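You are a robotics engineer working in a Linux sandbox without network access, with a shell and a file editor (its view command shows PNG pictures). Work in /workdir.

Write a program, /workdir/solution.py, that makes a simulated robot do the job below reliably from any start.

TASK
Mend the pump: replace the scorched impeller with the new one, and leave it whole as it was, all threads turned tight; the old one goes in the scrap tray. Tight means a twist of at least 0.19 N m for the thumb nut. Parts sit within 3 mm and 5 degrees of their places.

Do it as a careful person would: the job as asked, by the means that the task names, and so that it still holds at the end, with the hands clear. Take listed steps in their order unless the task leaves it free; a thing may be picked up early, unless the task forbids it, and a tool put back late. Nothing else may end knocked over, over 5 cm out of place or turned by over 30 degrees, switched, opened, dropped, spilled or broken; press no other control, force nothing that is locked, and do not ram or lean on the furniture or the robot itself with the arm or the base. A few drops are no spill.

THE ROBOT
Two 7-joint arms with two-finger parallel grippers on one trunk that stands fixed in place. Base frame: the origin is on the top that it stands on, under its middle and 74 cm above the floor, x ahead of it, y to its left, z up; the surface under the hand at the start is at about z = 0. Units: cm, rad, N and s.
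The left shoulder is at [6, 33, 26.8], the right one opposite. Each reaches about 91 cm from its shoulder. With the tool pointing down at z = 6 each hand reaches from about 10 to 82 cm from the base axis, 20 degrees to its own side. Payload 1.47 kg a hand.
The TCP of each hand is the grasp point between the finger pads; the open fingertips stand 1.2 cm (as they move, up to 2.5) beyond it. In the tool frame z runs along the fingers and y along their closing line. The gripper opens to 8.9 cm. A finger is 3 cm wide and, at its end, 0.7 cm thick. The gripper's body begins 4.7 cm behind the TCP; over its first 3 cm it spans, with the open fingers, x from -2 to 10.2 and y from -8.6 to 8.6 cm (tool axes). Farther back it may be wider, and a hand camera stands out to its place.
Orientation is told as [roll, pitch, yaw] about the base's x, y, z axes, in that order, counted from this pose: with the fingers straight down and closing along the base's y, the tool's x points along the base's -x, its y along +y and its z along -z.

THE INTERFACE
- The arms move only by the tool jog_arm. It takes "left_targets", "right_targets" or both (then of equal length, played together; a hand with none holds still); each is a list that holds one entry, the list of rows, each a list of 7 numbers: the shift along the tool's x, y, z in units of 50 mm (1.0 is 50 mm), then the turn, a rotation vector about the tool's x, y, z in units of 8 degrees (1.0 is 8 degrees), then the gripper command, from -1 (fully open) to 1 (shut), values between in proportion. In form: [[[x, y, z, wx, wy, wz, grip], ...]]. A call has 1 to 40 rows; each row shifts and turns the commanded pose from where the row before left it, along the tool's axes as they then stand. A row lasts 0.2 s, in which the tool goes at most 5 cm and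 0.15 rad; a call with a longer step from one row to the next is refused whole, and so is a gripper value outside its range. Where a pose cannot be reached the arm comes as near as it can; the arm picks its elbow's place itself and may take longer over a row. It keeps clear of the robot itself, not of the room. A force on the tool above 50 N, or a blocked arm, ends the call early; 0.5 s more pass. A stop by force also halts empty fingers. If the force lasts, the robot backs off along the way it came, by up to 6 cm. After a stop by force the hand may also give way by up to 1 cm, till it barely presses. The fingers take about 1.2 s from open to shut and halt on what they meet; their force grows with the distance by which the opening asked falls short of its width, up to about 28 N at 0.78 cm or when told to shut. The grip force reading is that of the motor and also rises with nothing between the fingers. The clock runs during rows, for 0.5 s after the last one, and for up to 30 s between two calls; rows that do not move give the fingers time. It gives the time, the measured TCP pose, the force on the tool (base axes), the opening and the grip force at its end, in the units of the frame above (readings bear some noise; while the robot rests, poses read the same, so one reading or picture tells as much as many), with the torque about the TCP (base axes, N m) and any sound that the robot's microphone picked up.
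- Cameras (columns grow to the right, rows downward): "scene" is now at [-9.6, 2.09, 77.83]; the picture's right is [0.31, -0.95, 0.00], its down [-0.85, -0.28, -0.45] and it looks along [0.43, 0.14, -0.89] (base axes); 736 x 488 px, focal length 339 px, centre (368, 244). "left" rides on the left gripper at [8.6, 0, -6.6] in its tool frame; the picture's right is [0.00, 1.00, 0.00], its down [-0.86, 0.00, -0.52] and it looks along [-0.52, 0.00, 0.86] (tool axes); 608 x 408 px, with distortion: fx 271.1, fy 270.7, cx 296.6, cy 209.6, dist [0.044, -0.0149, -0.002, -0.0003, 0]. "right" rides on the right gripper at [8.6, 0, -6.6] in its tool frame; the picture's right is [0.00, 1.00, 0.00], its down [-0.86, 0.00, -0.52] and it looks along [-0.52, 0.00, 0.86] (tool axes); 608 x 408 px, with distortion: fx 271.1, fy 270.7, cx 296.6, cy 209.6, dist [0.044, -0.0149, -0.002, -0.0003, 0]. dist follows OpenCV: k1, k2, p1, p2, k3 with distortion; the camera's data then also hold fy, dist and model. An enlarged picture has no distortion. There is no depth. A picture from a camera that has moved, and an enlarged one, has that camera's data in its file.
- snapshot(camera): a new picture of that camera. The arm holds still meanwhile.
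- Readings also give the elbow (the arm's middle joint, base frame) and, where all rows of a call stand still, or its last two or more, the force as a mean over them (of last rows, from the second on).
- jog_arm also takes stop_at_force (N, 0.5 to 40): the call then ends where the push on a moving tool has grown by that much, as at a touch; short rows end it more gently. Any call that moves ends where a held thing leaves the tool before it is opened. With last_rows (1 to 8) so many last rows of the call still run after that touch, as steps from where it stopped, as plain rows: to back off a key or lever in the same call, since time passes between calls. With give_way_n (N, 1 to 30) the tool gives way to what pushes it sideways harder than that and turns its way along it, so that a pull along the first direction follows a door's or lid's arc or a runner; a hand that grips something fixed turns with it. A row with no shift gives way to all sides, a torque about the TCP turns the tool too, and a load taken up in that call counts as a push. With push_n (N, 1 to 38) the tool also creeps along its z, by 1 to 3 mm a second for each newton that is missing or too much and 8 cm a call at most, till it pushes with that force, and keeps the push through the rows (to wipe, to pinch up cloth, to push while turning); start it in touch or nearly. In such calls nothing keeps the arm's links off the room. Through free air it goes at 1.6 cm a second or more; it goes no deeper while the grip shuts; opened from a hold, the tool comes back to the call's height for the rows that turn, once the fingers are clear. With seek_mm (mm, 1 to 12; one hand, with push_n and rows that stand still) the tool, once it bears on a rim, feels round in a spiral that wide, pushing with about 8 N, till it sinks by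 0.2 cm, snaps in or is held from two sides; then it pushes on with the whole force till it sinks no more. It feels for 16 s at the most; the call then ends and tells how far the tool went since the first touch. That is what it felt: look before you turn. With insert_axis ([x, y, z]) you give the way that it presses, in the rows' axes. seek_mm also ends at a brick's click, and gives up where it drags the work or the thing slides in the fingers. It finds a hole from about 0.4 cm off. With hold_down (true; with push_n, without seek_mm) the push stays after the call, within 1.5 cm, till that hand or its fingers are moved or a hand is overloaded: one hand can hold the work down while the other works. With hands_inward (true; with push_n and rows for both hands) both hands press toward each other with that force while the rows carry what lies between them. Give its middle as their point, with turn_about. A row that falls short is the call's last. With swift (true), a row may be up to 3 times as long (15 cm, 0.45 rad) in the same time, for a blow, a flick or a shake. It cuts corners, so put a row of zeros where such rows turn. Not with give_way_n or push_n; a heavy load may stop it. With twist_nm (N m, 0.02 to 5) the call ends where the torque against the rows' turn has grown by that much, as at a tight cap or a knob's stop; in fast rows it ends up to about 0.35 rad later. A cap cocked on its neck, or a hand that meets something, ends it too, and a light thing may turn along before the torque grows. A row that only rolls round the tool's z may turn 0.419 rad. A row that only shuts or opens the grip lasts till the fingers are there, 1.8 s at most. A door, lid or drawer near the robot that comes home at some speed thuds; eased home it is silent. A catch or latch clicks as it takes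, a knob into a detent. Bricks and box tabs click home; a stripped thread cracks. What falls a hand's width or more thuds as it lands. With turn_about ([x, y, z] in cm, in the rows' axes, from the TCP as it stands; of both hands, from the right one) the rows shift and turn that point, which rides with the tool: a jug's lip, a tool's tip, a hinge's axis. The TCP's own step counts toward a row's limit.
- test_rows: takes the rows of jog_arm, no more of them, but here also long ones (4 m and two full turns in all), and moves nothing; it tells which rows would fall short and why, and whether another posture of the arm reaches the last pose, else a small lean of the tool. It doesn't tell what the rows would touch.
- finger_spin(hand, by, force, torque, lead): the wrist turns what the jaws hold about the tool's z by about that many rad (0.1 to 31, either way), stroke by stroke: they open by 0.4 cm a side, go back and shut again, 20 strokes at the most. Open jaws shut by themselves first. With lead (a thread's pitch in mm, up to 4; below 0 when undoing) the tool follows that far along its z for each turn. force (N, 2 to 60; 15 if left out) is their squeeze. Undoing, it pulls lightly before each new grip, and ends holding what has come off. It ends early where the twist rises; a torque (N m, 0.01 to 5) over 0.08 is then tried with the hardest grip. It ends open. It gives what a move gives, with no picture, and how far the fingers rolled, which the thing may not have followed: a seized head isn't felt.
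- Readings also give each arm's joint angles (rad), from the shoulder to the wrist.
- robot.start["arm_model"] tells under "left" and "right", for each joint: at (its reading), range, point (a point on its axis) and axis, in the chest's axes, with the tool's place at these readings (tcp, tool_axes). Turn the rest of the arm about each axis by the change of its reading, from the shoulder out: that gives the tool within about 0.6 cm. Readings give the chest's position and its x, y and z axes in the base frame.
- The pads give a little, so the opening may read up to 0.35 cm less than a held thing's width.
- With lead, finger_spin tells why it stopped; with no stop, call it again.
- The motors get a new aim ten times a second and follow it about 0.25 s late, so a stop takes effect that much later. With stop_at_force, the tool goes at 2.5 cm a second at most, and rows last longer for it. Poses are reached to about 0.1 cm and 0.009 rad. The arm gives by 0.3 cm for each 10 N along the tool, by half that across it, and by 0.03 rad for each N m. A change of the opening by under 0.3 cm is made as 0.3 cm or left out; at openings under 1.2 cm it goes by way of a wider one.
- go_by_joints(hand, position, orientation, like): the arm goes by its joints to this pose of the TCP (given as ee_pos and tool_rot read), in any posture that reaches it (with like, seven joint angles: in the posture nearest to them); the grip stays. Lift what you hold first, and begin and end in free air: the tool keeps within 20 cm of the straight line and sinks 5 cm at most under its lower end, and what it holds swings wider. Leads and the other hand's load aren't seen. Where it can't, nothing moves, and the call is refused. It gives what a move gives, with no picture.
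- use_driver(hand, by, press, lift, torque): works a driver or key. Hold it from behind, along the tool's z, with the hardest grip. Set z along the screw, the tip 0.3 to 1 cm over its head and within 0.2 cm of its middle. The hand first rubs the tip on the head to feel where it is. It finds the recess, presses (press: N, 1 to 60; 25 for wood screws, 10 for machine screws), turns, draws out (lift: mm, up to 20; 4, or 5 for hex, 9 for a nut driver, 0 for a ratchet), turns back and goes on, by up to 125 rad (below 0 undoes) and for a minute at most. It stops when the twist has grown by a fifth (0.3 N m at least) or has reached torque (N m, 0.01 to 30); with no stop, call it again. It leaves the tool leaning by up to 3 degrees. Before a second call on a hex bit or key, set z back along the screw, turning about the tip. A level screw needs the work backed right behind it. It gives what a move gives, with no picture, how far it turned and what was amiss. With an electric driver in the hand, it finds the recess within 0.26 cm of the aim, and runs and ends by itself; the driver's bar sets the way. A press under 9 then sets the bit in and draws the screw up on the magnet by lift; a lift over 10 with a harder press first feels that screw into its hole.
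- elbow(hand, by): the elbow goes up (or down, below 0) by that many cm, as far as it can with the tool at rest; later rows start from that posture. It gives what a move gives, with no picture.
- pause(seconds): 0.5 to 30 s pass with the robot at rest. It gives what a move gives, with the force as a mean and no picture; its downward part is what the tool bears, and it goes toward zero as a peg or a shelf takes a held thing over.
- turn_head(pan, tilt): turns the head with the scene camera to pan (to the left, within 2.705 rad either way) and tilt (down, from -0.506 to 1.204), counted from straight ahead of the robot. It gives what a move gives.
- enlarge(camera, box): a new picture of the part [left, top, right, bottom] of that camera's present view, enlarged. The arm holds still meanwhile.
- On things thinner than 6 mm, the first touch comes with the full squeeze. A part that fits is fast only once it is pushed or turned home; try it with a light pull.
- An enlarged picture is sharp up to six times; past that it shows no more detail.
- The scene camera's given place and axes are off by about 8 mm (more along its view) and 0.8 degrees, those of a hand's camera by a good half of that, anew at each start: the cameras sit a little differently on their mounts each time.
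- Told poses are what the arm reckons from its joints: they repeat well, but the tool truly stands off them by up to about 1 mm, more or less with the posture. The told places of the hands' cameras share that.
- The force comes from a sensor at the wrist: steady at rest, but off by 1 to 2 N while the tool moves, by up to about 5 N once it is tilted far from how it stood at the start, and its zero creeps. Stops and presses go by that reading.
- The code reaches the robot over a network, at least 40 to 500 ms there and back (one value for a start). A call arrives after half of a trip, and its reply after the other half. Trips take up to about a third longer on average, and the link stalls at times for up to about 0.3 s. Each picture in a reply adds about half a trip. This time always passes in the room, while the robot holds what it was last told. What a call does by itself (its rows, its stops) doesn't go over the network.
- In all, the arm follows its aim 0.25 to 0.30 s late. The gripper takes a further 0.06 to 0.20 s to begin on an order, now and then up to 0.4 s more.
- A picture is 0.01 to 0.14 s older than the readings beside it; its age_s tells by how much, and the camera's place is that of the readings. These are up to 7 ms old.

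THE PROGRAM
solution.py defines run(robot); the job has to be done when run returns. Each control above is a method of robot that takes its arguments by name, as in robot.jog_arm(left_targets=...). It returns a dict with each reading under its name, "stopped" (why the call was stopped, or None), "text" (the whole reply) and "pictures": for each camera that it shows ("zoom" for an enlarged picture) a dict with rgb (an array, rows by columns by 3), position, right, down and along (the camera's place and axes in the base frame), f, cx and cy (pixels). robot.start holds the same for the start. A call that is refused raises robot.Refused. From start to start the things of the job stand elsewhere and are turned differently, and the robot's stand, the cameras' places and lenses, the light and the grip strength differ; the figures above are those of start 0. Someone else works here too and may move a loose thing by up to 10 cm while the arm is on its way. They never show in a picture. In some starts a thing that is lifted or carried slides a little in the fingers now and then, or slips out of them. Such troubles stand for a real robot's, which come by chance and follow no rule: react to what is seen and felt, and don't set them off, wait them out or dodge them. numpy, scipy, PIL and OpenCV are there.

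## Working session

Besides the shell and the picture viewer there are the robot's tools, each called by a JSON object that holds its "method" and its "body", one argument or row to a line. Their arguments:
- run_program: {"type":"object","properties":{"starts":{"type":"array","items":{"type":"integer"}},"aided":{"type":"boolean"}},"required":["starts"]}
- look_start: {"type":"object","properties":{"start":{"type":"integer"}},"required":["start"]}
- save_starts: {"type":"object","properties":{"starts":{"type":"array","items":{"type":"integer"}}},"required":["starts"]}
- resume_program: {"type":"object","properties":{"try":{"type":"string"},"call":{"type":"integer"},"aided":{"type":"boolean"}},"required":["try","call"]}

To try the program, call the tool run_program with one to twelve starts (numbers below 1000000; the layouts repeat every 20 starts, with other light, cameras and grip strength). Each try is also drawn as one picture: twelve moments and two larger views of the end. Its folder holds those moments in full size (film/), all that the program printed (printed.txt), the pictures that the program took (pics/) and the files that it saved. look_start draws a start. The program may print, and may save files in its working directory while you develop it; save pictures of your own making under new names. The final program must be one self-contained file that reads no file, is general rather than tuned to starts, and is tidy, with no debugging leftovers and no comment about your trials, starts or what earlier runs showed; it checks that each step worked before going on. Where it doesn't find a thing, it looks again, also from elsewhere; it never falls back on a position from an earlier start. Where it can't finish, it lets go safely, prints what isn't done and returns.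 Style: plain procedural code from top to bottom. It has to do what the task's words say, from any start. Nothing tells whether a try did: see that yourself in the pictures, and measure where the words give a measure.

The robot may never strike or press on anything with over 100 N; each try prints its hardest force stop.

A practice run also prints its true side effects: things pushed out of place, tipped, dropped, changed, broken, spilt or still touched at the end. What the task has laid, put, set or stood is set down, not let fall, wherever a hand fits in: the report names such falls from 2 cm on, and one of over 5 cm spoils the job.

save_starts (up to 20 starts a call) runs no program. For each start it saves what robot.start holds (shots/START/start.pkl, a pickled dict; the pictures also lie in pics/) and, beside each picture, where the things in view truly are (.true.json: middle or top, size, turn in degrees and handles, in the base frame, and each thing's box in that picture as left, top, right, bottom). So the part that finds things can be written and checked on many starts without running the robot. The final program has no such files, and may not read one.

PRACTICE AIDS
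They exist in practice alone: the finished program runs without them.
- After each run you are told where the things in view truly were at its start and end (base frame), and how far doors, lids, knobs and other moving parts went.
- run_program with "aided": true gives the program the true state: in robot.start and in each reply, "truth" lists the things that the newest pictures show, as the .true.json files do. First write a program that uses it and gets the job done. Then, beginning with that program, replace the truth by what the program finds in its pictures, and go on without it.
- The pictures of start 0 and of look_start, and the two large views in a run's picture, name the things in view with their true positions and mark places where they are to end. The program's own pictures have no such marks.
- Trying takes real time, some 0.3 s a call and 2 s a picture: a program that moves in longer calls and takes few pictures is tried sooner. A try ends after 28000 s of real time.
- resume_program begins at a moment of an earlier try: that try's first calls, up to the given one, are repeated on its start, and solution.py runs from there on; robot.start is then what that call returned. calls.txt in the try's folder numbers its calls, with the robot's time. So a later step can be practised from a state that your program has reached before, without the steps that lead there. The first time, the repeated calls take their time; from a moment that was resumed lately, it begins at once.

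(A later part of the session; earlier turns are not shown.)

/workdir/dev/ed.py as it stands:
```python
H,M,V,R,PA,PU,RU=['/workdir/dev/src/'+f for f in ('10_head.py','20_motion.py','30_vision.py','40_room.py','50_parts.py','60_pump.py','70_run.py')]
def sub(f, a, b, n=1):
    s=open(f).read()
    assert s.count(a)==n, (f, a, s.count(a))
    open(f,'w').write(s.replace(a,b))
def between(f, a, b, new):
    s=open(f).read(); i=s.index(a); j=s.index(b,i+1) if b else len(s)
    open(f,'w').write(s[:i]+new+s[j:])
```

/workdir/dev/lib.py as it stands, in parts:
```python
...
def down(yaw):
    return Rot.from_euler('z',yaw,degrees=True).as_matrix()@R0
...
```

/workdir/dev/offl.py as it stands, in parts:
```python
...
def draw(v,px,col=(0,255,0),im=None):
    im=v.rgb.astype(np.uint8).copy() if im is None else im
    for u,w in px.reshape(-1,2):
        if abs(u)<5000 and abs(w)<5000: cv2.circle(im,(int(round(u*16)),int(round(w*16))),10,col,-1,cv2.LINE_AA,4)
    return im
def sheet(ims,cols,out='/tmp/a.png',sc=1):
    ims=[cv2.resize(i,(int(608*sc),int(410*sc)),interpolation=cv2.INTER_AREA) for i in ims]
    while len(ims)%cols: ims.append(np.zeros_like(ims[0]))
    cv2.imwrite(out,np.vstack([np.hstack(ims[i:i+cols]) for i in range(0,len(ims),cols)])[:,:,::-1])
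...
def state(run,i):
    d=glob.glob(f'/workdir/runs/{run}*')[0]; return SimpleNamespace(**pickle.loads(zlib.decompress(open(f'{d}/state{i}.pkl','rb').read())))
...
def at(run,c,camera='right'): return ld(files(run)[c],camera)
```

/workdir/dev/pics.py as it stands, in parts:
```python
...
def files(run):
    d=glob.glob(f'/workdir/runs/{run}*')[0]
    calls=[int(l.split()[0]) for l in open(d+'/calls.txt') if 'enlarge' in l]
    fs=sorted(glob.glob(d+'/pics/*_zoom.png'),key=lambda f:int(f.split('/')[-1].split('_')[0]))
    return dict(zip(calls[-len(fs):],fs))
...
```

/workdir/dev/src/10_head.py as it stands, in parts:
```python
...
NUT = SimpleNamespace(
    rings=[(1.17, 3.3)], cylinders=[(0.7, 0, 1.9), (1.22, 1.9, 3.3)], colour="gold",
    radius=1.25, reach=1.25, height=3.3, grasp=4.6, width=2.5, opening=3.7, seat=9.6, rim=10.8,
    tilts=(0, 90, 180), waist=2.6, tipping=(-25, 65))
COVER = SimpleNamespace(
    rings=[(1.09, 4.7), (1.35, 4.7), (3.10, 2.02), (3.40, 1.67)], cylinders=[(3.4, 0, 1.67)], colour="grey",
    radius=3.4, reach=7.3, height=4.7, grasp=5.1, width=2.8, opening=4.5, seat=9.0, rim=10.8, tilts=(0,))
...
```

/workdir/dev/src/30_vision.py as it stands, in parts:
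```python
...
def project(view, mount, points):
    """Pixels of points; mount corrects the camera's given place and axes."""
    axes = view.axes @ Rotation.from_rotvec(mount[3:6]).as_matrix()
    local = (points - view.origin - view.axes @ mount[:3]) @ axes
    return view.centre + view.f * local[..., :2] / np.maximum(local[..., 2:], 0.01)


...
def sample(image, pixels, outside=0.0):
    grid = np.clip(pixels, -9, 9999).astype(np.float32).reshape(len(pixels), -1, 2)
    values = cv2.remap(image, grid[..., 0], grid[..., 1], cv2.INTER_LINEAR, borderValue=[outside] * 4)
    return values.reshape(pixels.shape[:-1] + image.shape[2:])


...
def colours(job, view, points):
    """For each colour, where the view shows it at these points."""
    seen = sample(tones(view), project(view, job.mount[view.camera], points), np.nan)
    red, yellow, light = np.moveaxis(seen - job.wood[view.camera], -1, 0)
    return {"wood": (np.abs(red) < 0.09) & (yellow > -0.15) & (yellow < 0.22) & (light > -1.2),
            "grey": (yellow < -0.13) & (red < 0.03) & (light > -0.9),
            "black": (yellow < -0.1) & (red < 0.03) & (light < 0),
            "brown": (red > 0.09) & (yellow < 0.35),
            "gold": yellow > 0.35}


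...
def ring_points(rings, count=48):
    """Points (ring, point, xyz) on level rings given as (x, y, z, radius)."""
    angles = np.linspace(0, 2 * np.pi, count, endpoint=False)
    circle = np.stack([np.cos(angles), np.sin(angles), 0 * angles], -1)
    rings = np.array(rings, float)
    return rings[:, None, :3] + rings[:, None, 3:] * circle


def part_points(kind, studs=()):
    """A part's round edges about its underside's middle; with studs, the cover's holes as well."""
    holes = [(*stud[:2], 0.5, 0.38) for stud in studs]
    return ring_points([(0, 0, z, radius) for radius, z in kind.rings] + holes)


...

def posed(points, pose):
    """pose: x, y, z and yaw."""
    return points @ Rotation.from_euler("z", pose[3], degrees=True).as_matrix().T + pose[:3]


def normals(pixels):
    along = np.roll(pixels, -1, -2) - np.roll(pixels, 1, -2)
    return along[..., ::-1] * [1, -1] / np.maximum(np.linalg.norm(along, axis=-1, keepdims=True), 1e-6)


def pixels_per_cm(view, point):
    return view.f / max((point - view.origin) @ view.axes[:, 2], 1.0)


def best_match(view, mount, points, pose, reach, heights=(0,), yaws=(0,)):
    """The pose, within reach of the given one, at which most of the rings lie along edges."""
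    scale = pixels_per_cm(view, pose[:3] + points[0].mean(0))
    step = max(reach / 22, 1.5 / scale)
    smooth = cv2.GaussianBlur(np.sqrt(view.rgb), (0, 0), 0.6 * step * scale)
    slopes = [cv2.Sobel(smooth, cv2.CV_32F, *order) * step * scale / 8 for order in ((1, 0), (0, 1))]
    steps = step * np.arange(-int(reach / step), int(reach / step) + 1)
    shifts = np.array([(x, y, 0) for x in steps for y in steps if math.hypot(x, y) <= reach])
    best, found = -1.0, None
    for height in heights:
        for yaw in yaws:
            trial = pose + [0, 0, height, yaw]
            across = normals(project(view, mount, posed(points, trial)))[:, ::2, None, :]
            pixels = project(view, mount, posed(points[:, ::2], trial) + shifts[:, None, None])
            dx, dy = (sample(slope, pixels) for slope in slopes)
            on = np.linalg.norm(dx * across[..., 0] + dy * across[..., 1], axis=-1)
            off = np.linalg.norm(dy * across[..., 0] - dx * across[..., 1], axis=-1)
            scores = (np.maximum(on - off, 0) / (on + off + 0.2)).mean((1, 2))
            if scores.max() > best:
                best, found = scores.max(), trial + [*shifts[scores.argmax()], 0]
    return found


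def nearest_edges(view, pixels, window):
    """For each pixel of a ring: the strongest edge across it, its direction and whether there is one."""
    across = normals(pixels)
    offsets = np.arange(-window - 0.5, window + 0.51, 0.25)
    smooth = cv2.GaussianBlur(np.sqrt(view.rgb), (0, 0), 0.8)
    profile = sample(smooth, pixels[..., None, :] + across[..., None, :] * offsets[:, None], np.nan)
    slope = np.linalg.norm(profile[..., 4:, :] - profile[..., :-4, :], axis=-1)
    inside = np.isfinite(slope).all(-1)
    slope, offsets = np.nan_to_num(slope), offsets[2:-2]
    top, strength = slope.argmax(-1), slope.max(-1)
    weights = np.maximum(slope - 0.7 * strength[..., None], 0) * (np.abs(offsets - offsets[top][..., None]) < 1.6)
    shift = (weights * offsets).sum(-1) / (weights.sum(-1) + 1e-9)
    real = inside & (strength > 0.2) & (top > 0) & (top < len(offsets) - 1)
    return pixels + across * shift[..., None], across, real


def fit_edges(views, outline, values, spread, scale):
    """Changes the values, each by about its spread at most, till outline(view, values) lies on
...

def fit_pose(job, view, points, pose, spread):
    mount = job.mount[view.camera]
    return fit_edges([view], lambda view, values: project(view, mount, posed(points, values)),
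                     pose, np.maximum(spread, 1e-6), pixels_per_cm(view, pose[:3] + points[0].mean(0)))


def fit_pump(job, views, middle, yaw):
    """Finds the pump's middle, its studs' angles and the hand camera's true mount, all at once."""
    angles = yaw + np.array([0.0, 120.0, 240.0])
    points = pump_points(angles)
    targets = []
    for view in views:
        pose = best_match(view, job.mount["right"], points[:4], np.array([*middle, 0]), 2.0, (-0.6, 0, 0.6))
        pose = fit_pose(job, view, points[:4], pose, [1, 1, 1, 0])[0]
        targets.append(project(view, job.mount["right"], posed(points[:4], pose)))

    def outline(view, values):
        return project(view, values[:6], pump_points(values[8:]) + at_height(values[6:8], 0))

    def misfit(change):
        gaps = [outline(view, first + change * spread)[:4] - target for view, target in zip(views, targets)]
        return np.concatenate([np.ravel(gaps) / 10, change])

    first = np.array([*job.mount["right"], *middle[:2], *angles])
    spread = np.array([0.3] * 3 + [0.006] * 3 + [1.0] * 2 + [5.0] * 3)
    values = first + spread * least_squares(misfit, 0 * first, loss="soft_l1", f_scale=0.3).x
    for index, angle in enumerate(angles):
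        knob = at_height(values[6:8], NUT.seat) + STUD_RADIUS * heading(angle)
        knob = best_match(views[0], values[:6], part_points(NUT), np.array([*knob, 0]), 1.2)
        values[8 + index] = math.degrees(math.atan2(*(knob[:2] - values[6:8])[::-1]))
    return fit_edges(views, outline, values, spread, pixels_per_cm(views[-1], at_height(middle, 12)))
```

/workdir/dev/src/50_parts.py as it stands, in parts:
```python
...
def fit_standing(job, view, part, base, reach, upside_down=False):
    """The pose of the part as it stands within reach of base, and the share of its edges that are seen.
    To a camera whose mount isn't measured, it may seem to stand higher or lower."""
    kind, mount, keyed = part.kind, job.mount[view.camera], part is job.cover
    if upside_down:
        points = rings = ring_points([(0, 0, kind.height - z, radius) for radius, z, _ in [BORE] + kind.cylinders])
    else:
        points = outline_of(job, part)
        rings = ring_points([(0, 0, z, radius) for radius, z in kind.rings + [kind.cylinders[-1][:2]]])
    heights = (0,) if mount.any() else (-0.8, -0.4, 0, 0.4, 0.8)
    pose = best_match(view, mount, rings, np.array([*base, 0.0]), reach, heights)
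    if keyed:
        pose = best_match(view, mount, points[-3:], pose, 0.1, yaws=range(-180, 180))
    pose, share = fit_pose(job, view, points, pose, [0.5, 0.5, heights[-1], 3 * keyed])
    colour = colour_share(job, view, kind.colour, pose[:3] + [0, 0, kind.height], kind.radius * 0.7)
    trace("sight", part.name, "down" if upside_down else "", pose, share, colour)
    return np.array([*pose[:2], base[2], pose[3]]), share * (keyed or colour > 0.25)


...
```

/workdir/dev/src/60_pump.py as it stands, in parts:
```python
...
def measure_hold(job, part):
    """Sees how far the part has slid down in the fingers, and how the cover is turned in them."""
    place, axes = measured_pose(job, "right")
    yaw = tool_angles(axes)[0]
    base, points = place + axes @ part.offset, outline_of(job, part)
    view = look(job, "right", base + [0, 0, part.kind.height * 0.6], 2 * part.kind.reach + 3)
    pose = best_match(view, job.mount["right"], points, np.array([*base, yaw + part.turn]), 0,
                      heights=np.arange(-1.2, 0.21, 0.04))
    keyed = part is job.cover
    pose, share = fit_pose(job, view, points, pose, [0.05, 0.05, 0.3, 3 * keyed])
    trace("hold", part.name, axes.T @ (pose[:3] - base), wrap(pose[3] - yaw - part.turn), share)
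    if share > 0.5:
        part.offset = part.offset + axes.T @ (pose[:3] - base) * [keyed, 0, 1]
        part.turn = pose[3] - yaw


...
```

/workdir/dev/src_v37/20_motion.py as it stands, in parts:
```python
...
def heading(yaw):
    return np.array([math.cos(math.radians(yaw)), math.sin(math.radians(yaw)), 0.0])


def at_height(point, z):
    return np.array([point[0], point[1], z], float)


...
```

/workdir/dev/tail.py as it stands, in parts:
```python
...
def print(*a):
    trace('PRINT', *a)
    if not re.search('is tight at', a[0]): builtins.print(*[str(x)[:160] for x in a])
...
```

View /tmp/a.png

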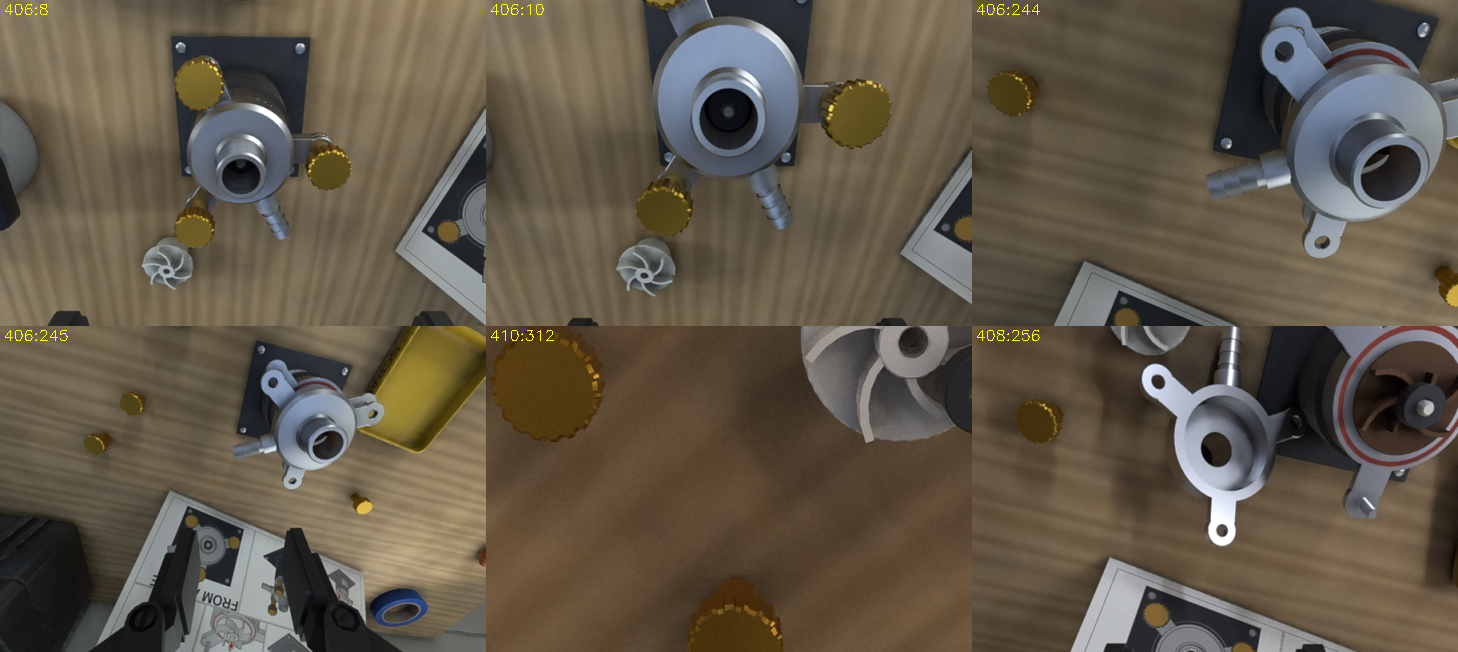

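```bash
cd /workdir/dev; cat > /tmp/e.py <<'E'
from ed import *
sub(V,'''"grey": (yellow < -0.13) & (red < 0.03) & (light > -0.9),''','''"grey": (yellow < -0.13) & (yellow > -0.85) & (red < 0.03) & (light > -0.9),''')
between(V,"def posed","def normals",'''def pose_at(place=(0, 0, 0), yaw=0.0, tilt=0.0, towards=0.0):
    """x, y, z, yaw, and the x and y of a rotation vector that tilts the part's top towards a heading."""
    return np.array([*place, yaw, *tilt * heading(towards + 90)[:2]], float)


def posed(points, pose):
    turn = Rotation.from_rotvec([*pose[4:], 0], degrees=True) * Rotation.from_euler("z", pose[3], degrees=True)
    return points @ turn.as_matrix().T + pose[:3]


''')
between(V,"def best_match","def nearest_edges",'''def best_match(view, mount, points, poses, reach):
    """The one of these poses, shifted by reach at most, at which most of the rings lie along edges."""
    scale = pixels_per_cm(view, posed(points[0], poses[0]).mean(0))
    step = max(reach / 22, 1.5 / scale)
    smooth = cv2.GaussianBlur(np.sqrt(view.rgb), (0, 0), 0.6 * step * scale)
    slopes = [cv2.Sobel(smooth, cv2.CV_32F, *order) * step * scale / 8 for order in ((1, 0), (0, 1))]
    steps = step * np.arange(-int(reach / step), int(reach / step) + 1)
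    shifts = np.array([(x, y, 0) for x in steps for y in steps if math.hypot(x, y) <= reach])
    best, found = -1.0, None
    for pose in poses:
        across = normals(project(view, mount, posed(points, pose)))[:, ::2, None, :]
        pixels = project(view, mount, posed(points[:, ::2], pose) + shifts[:, None, None])
        dx, dy = (sample(slope, pixels) for slope in slopes)
        on = np.linalg.norm(dx * across[..., 0] + dy * across[..., 1], axis=-1)
        off = np.linalg.norm(dy * across[..., 0] - dx * across[..., 1], axis=-1)
        scores = (np.maximum(on - off, 0) / (on + off + 0.2)).mean((1, 2))
        if scores.max() > best:
            best, found = scores.max(), pose + pose_at(shifts[scores.argmax()])
    return found


''')
between(V,"def fit_pose","def fit_pump",'''def fit_pose(job, view, points, pose, shift, rise, turn=0.0, tilt=0.0):
    """Refines a pose within about these limits."""
    mount, spread = job.mount[view.camera], np.maximum([shift, shift, rise, turn, tilt, tilt], 1e-6)
    return fit_edges([view], lambda view, values: project(view, mount, posed(points, values)),
                     pose, spread, pixels_per_cm(view, posed(points[0], pose).mean(0)))


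''')
sub(V,'''        pose = best_match(view, job.mount["right"], points[:4], np.array([*middle, 0]), 2.0, (-0.6, 0, 0.6))
        pose = fit_pose(job, view, points[:4], pose, [1, 1, 1, 0])[0]''','''        poses = [pose_at(at_height(middle, z)) for z in (-0.6, 0, 0.6)]
        pose = fit_pose(job, view, points[:4], best_match(view, job.mount["right"], points[:4], poses, 2.0), 1, 1)[0]''')
sub(V,"part_points(NUT), np.array([*knob, 0]), 1.2)","part_points(NUT), [pose_at(knob)], 1.2)")
sub(PA,'''    pose = best_match(view, mount, rings, np.array([*base, 0.0]), reach, heights)
    if keyed:
        pose = best_match(view, mount, points[-3:], pose, 0.1, yaws=range(-180, 180))
    pose, share = fit_pose(job, view, points, pose, [0.5, 0.5, heights[-1], 3 * keyed])''','''    pose = best_match(view, mount, rings, [pose_at(base + [0, 0, z]) for z in heights], reach)
    if keyed:
        pose = best_match(view, mount, points[-3:], [pose + pose_at(yaw=yaw) for yaw in range(-180, 180)], 0.1)
    pose, share = fit_pose(job, view, points, pose, 0.5, heights[-1], 3 * keyed)''')
sub(PU,'''    pose = best_match(view, job.mount["right"], points, np.array([*base, yaw + part.turn]), 0,
                      heights=np.arange(-1.2, 0.21, 0.04))
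    keyed = part is job.cover
    pose, share = fit_pose(job, view, points, pose, [0.05, 0.05, 0.3, 3 * keyed])''','''    poses = [pose_at(base + [0, 0, z], yaw + part.turn) for z in np.arange(-1.2, 0.21, 0.04)]
    keyed = part is job.cover
    pose, share = fit_pose(job, view, points, best_match(view, job.mount["right"], points, poses, 0), 0.05, 0.3, 3 * keyed)''')
E
PYTHONPATH=. python /tmp/e.py; cat > /tmp/t.py <<'E'
exec(open('/workdir/dev/offl.py').read())
job=state('037_start201',4)
studs=[n.home-job.pump.place for n in job.nuts]
ims=[]
for c in (296,310,349):
    v=at('037_start201',c); mount=job.mount['right']; t=time.time()
    rim=ring_points([(0,0,0,3.4),(0,0,0,2.6)])
    poses=[pose_at((31,-1,4.7*abs(math.cos(math.radians(t)))+1.35*math.sin(math.radians(t))),0,t,w) for t in (125,145) for w in range(0,360,15)]
    p=best_match(v,mount,rim,poses,4)
    pts=np.concatenate([rim,ring_points([(*s[:2],0,r) for r in (0.85,0.38) for s in studs])])
    p,s=fit_pose(job,v,rim,p,0.5,0.5,0,10)
    p=best_match(v,mount,pts[2:],[p+pose_at(yaw=y) for y in range(-180,180,2)],0.3)
    p,s=fit_pose(job,v,pts,p,0.5,0.5,3,5)
    # radii
    def out(view,val): return project(view,mount,posed(ring_points([(0,0,0,3.4),(0,0,0,val[6])]+[(*q[:2],0,r) for r in val[7:9] for q in studs]),val[:6]))
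    val,s2=fit_edges([v],out,np.r_[p,2.6,.85,.38],np.array([.5,.5,.5,3,5,5,.3,.2,.1]),pixels_per_cm(v,p[:3]))
    print(c,p,np.hypot(*p[4:]),round(s,2),val,round(s2,2),time.time()-t)
    ims.append(draw(v,out(v,val)))
sheet(ims,3,sc=0.85)
E
python /tmp/t.py
```

```text
296 [  30.92   -0.56    4.08  -13.83 -123.55    0.98] 123.55581522646503 0.37 [  31.02   -0.5     3.7   -14.26 -123.98    2.15    2.63    0.97    0.34] 0.41 0.9837081432342529
310 [ 30.11   0.21   5.25  66.4  125.64  65.49] 141.68892524015186 0.48 [ 30.17   0.15   5.07  67.91 123.28  66.22   2.64   0.9    0.36] 0.49 0.8630235195159912
349 [ 30.85  -0.72   3.96 -46.1  106.55  58.57] 121.58251786616046 0.39 [ 30.92  -0.69   3.74 -43.25 105.28  60.7    2.67   1.04   0.38] 0.47 0.8094425201416016
```

View /tmp/a.png

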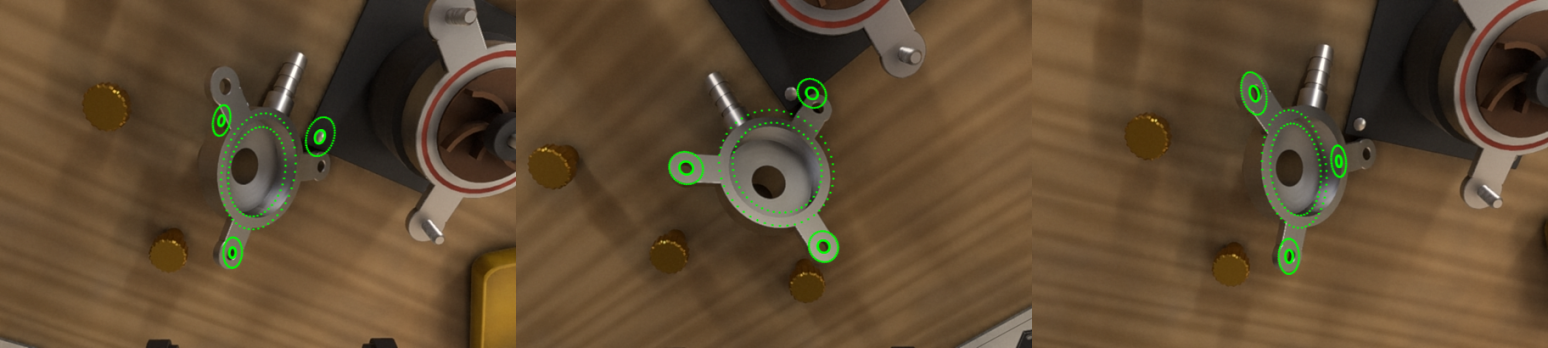

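```bash
cd /workdir/dev; cat > /tmp/t.py <<'E'
exec(open('/workdir/dev/offl.py').read())
ims=[]
for run,c,xy in (('037_start201',296,(31,-1)),('037_start201',310,(31,-1)),('038_start408',256,(28.5,5.4))):
    job=state(run,4); studs=[n.home-job.pump.place for n in job.nuts]
    v=at(run,c); mount=job.mount['right']; t=time.time()
    rim=ring_points([(0,0,0,3.4),(0,0,0,2.7)])
    pts=np.concatenate([rim,ring_points([(*s[:2],0,r) for r in (0.9,0.38) for s in studs])])
    res=[]
    for tl in (130,145,160):
      for w in range(0,360,20):
        p=best_match(v,mount,rim,[pose_at((*xy,4.4),0,tl,w)],3)
        p,s=fit_pose(job,v,rim,p,0.5,0.5,0,10)
        p=best_match(v,mount,pts[2:],[p+pose_at(yaw=y) for y in range(-180,180,4)],0.2)
        p,s=fit_pose(job,v,pts,p,0.5,0.5,3,5); res.append((s,tl,w,p))
    res.sort(key=lambda r:-r[0]); print([(round(r[0],2),r[1],r[2]) for r in res[:6]]); p=res[0][3]
    def out(view,val): return project(view,mount,posed(ring_points([(0,0,0,val[9]),(0,0,0,val[6])]+[(*q[:2],0,r) for r in val[7:9] for q in studs]),val[:6]))
    val=np.r_[p,2.7,.9,.38,3.4]
    for _ in range(3): val,s2=fit_edges([v],out,val,np.array([.5,.5,.5,3,5,5,.3,.2,.1,.2]),pixels_per_cm(v,p[:3]))
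    Rm=(posed(np.eye(3),val[:6])-val[:3]).T; down=Rm.T@[0,0,-1]
    print(c,val,'tilt',np.hypot(*val[4:6]).round(1),round(s2,2),'low bearing',np.degrees(np.arctan2(down[1],down[0])).round(),[np.degrees(np.arctan2(s[1],s[0])).round() for s in studs],time.time()-t)
    ims.append(draw(v,out(v,val)))
sheet(ims,3,sc=0.85)
E
python /tmp/t.py
```

```text
[(np.float64(0.39), 130, 300), (np.float64(0.38), 145, 320), (np.float64(0.35), 130, 80), (np.float64(0.35), 130, 280), (np.float64(0.35), 145, 280), (np.float64(0.35), 145, 300)]
296 [  30.87   -0.39    3.69 -164.93  113.4    68.92    2.6     1.02    0.38    3.26] tilt 132.7 0.56 low bearing 106.0 [np.float64(115.0), np.float64(-125.0), np.float64(0.0)] 8.93548059463501
[(np.float64(0.69), 160, 300), (np.float64(0.6), 145, 320), (np.float64(0.55), 145, 280), (np.float64(0.51), 145, 300), (np.float64(0.46), 160, 260), (np.float64(0.45), 130, 300)]
310 [ 30.46  -0.22   4.41 -45.05 118.63  69.69   2.8    0.93   0.37   3.42] tilt 137.6 0.84 low bearing -15.0 [np.float64(115.0), np.float64(-125.0), np.float64(0.0)] 9.035991430282593
[(np.float64(0.73), 145, 340), (np.float64(0.73), 145, 320), (np.float64(0.6), 160, 320), (np.float64(0.58), 160, 340), (np.float64(0.51), 145, 300), (np.float64(0.46), 160, 20)]
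256 [ 28.09   5.59   4.65  -8.67  84.88 117.56   2.8    0.93   0.38   3.42] tilt 145.0 0.84 low bearing -27.0 [np.float64(115.0), np.float64(-125.0), np.float64(-0.0)] 9.321295738220215
```

View /tmp/a.png

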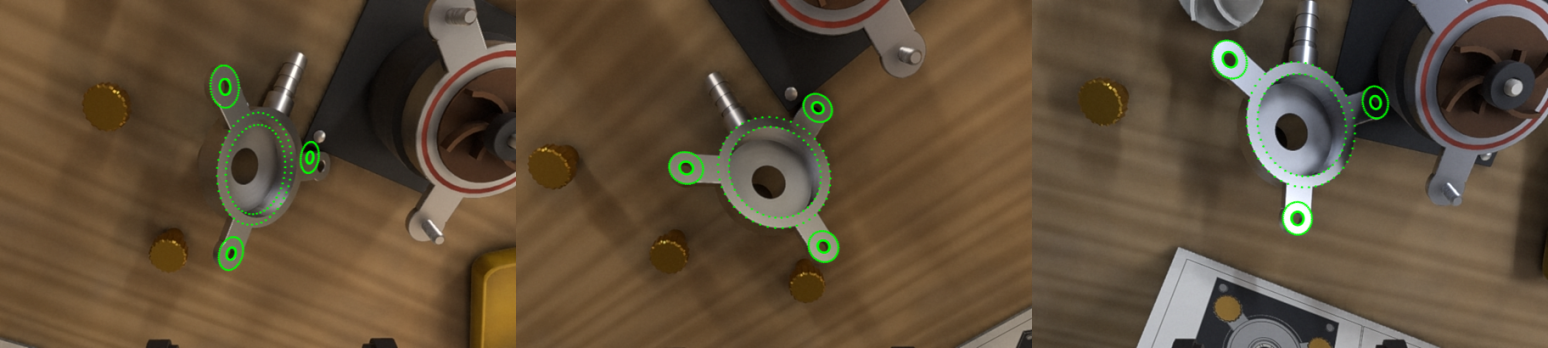

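```bash
cd /workdir/dev; cat > /tmp/t.py <<'E'
exec(open('/workdir/dev/offl.py').read())
def fit_askew(job, view, base, reach):
    mount, studs, fits = job.mount[view.camera], [nut.home - job.pump.place for nut in job.nuts], []
    top = ring_points([(0, 0, z, radius) for radius, z in COVER.rings] + [(*stud[:2], 0.5, 0.38) for stud in studs])
    under = ring_points([(0, 0, 0, 3.42), (0, 0, 0, 2.8)] + [(*stud[:2], 0, r) for stud in studs for r in (0.93, 0.38)])
    starts = [(top, 4, 14, towards, (-0.8, 0, 0.8)) for towards in range(0, 360, 60)]
    starts += [(top, 4, 30, towards, (0,0.8, 1.6)) for towards in range(0, 360, 30)]
    if base[2]<5:
        starts += [(under, 2, tilt, towards, (4.4,)) for tilt, step in ((132, 20), (146, 20), (170, 90)) for towards in range(0, 360, step)]
    for points, count, tilt, towards, heights in starts:
        pose = best_match(view, mount, points[:count], [pose_at(base + [0, 0, z], 0, tilt, towards) for z in heights], reach)
        pose = fit_pose(job, view, points[:count], pose, 0.5, 0.5, 0, 10)[0]
        pose = best_match(view, mount, points[count:], [pose + pose_at(yaw=yaw) for yaw in range(0, 360, 3)], 0.2)
        fits.append(fit_pose(job, view, points, pose, 0.5, 0.5, 3, 5) + (points,))
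    pose,share,points=max(fits, key=lambda fit: fit[1])
    for _ in range(2): pose,share=fit_pose(job, view, points, pose, 0.5, 0.5, 3, 5)
    return pose,share,points
ims=[]
import multiprocessing as mp
cases=[('037_start201',c,(31,-1,0)) for c in (292,296,310,325,349,380)]+[('038_start408',256,(28.5,5.4,0)),('038_start406',244,(23.5,3,11)),('038_start405',412,(20.4,16,0)),('038_start405',420,(20.4,16,0)),('038_start405',281,None),('037_start201',343,(21,5,0))]
def one(a):
    run,c,b=a; job=state(run,4)
    if b is None: run='038_start407'; job=state(run,6); F=files(run); c=[k for k in sorted(F) if k>job.n][0]; b=(*job.pump.place[:2],11)
    v=at(run,c); t=time.time(); p,s,pts=fit_askew(job,v,np.array(b,float),4)
    print(run,c,p,'tilt',np.hypot(*p[4:]).round(),round(s,2),round(time.time()-t))
    return draw(v,project(v,job.mount['right'],posed(pts,p)))
cv2.setNumThreads(1)
sheet(mp.Pool(2).map(one,cases),4,sc=0.6)
E
OMP_NUM_THREADS=1 python /tmp/t.py
```

```text
037_start201 292 [ 30.69  -0.1    4.63 213.12 103.31  87.02] tilt 135.0 0.51 11
037_start201 296 [ 30.49  -0.17   4.44 315.79 118.07  70.59] tilt 138.0 0.77 11
038_start408 256 [ 28.09   5.59   4.65 351.53  84.66 117.67] tilt 145.0 0.82 12
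038_start406 244 [ 23.46   2.88  10.42 128.05   0.69  11.14] tilt 11.0 0.42 5
038_start405 412 [20.6  16.55  0.43 29.92  9.39 -5.56] tilt 11.0 0.56 12
038_start405 420 [ 20.65  16.77   0.01 146.51  10.09  -4.4 ] tilt 11.0 0.63 11
037_start201 310 [ 30.46  -0.22   4.43 314.73 118.77  69.49] tilt 138.0 0.83 11
037_start201 325 [ 30.48  -0.19   4.42 315.74 118.12  70.51] tilt 138.0 0.82 11
037_start201 349 [ 30.47  -0.2    4.45 315.79 118.09  70.51] tilt 138.0 0.8 11
037_start201 380 [ 30.49  -0.24   4.41 314.9  118.64  69.69] tilt 138.0 0.84 11
038_start407 251 [ 14.29   3.57  12.15 176.15 -11.2   -2.4 ] tilt 11.0 0.33 9
037_start201 343 [ 23.71   5.05   0.31  86.21 -30.01  -0.8 ] tilt 30.0 0.4 10
```

View /tmp/a.png

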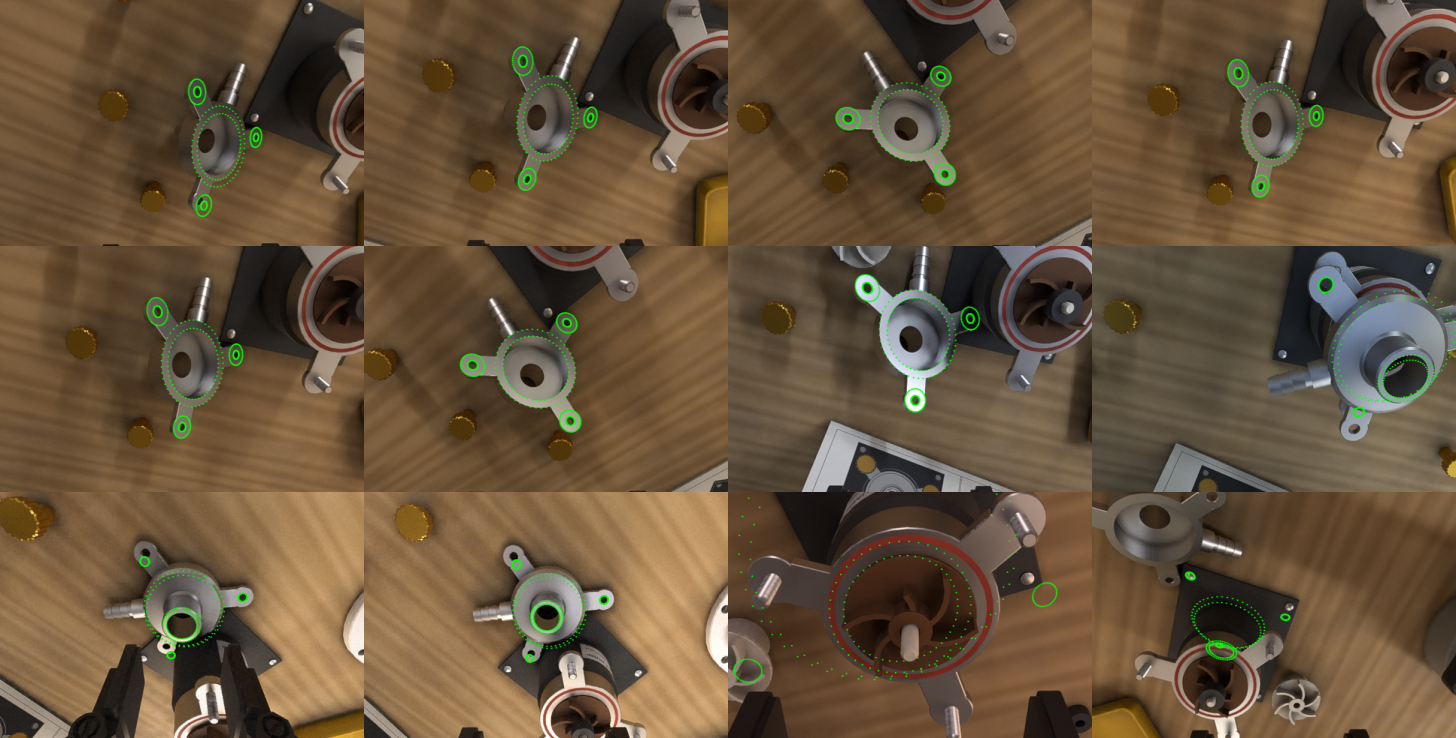

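```bash
cd /workdir/dev; cat > /tmp/t.py <<'E'
exec(open('/workdir/dev/offl.py').read())
def fit_boss(job, view, base, reach):
    points = ring_points([(0, 0, 0, radius) for radius, _ in COVER.rings[:2]])
    tilts = [(0, 0)] + [(22, towards) for towards in range(0, 360, 60)]
    fits=[]
    for t in tilts:
        poses = [pose_at(base + [0, 0, z], 0, *t) for z in np.arange(3.5, 7.1, 0.7)]
        pose = best_match(view, job.mount[view.camera], points, poses, reach)
        for _ in range(2):
            pose, share = fit_pose(job, view, points, pose, 0.5, 1.0, 0, 15)
        fits.append((pose,share,points))
    return max(fits,key=lambda f:f[1])
import multiprocessing as mp
cases=[('038_start406',c,(23.5,3,11)) for c in (244,245,251,259,274,286)]+[('038_start405',412,(20.4,16,0)),('038_start405',420,(20.4,16,0)),('038_start405',281,None),('037_start201',343,(21,5,0)),('037_start201',310,(31,-1,0)),('037_start201',340,(23.5,8,11))]
def one(a):
    run,c,b=a; job=state(run,4)
    if b is None: run='038_start407'; job=state(run,6); F=files(run); c=[k for k in sorted(F) if k>job.n][0]; b=(*job.pump.place[:2],11)
    v=at(run,c); t=time.time(); p,s,pts=fit_boss(job,v,np.array(b,float),4)
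    print(run,c,p,'tilt',np.hypot(*p[4:]).round(),round(s,2),round(time.time()-t))
    return draw(v,project(v,job.mount['right'],posed(pts,p)))
cv2.setNumThreads(1)
sheet(mp.Pool(2).map(one,cases),4,sc=0.6)
E
OMP_NUM_THREADS=1 python /tmp/t.py
```

```text
038_start406 251 [19.5  3.  14.5  0.   0.   0. ] tilt 0.0 0.0 1
038_start406 259 [24.7   2.89 14.31  0.    2.42 16.64] tilt 17.0 0.67 1
038_start406 274 [24.47  3.3  14.    0.   13.86 13.84] tilt 20.0 0.58 1
038_start406 286 [19.5  3.  14.5  0.   0.   0. ] tilt 0.0 0.0 1
038_start407 251 [ 14.36   4.1   15.98   0.     9.46 -42.34] tilt 43.0 0.6 1
037_start201 343 [19.91  5.12  5.56  0.   48.71 12.5 ] tilt 50.0 0.49 1
038_start406 244 [24.13  2.56 15.48 -0.   -0.06 -0.24] tilt 0.0 0.86 1
038_start406 245 [24.18  2.66 15.29  0.    0.3  -0.13] tilt 0.0 0.76 1
038_start405 412 [20.07 15.74  5.19 -0.    4.69 -5.56] tilt 7.0 0.73 1
038_start405 420 [20.22 15.88  4.97  0.    3.72  1.89] tilt 4.0 1.0 1
037_start201 310 [31.12 -1.28  2.85  0.   14.81 -5.68] tilt 16.0 0.5 1
037_start201 340 [ 21.18   5.01  12.9   -0.   -16.63  12.75] tilt 21.0 0.35 1
```

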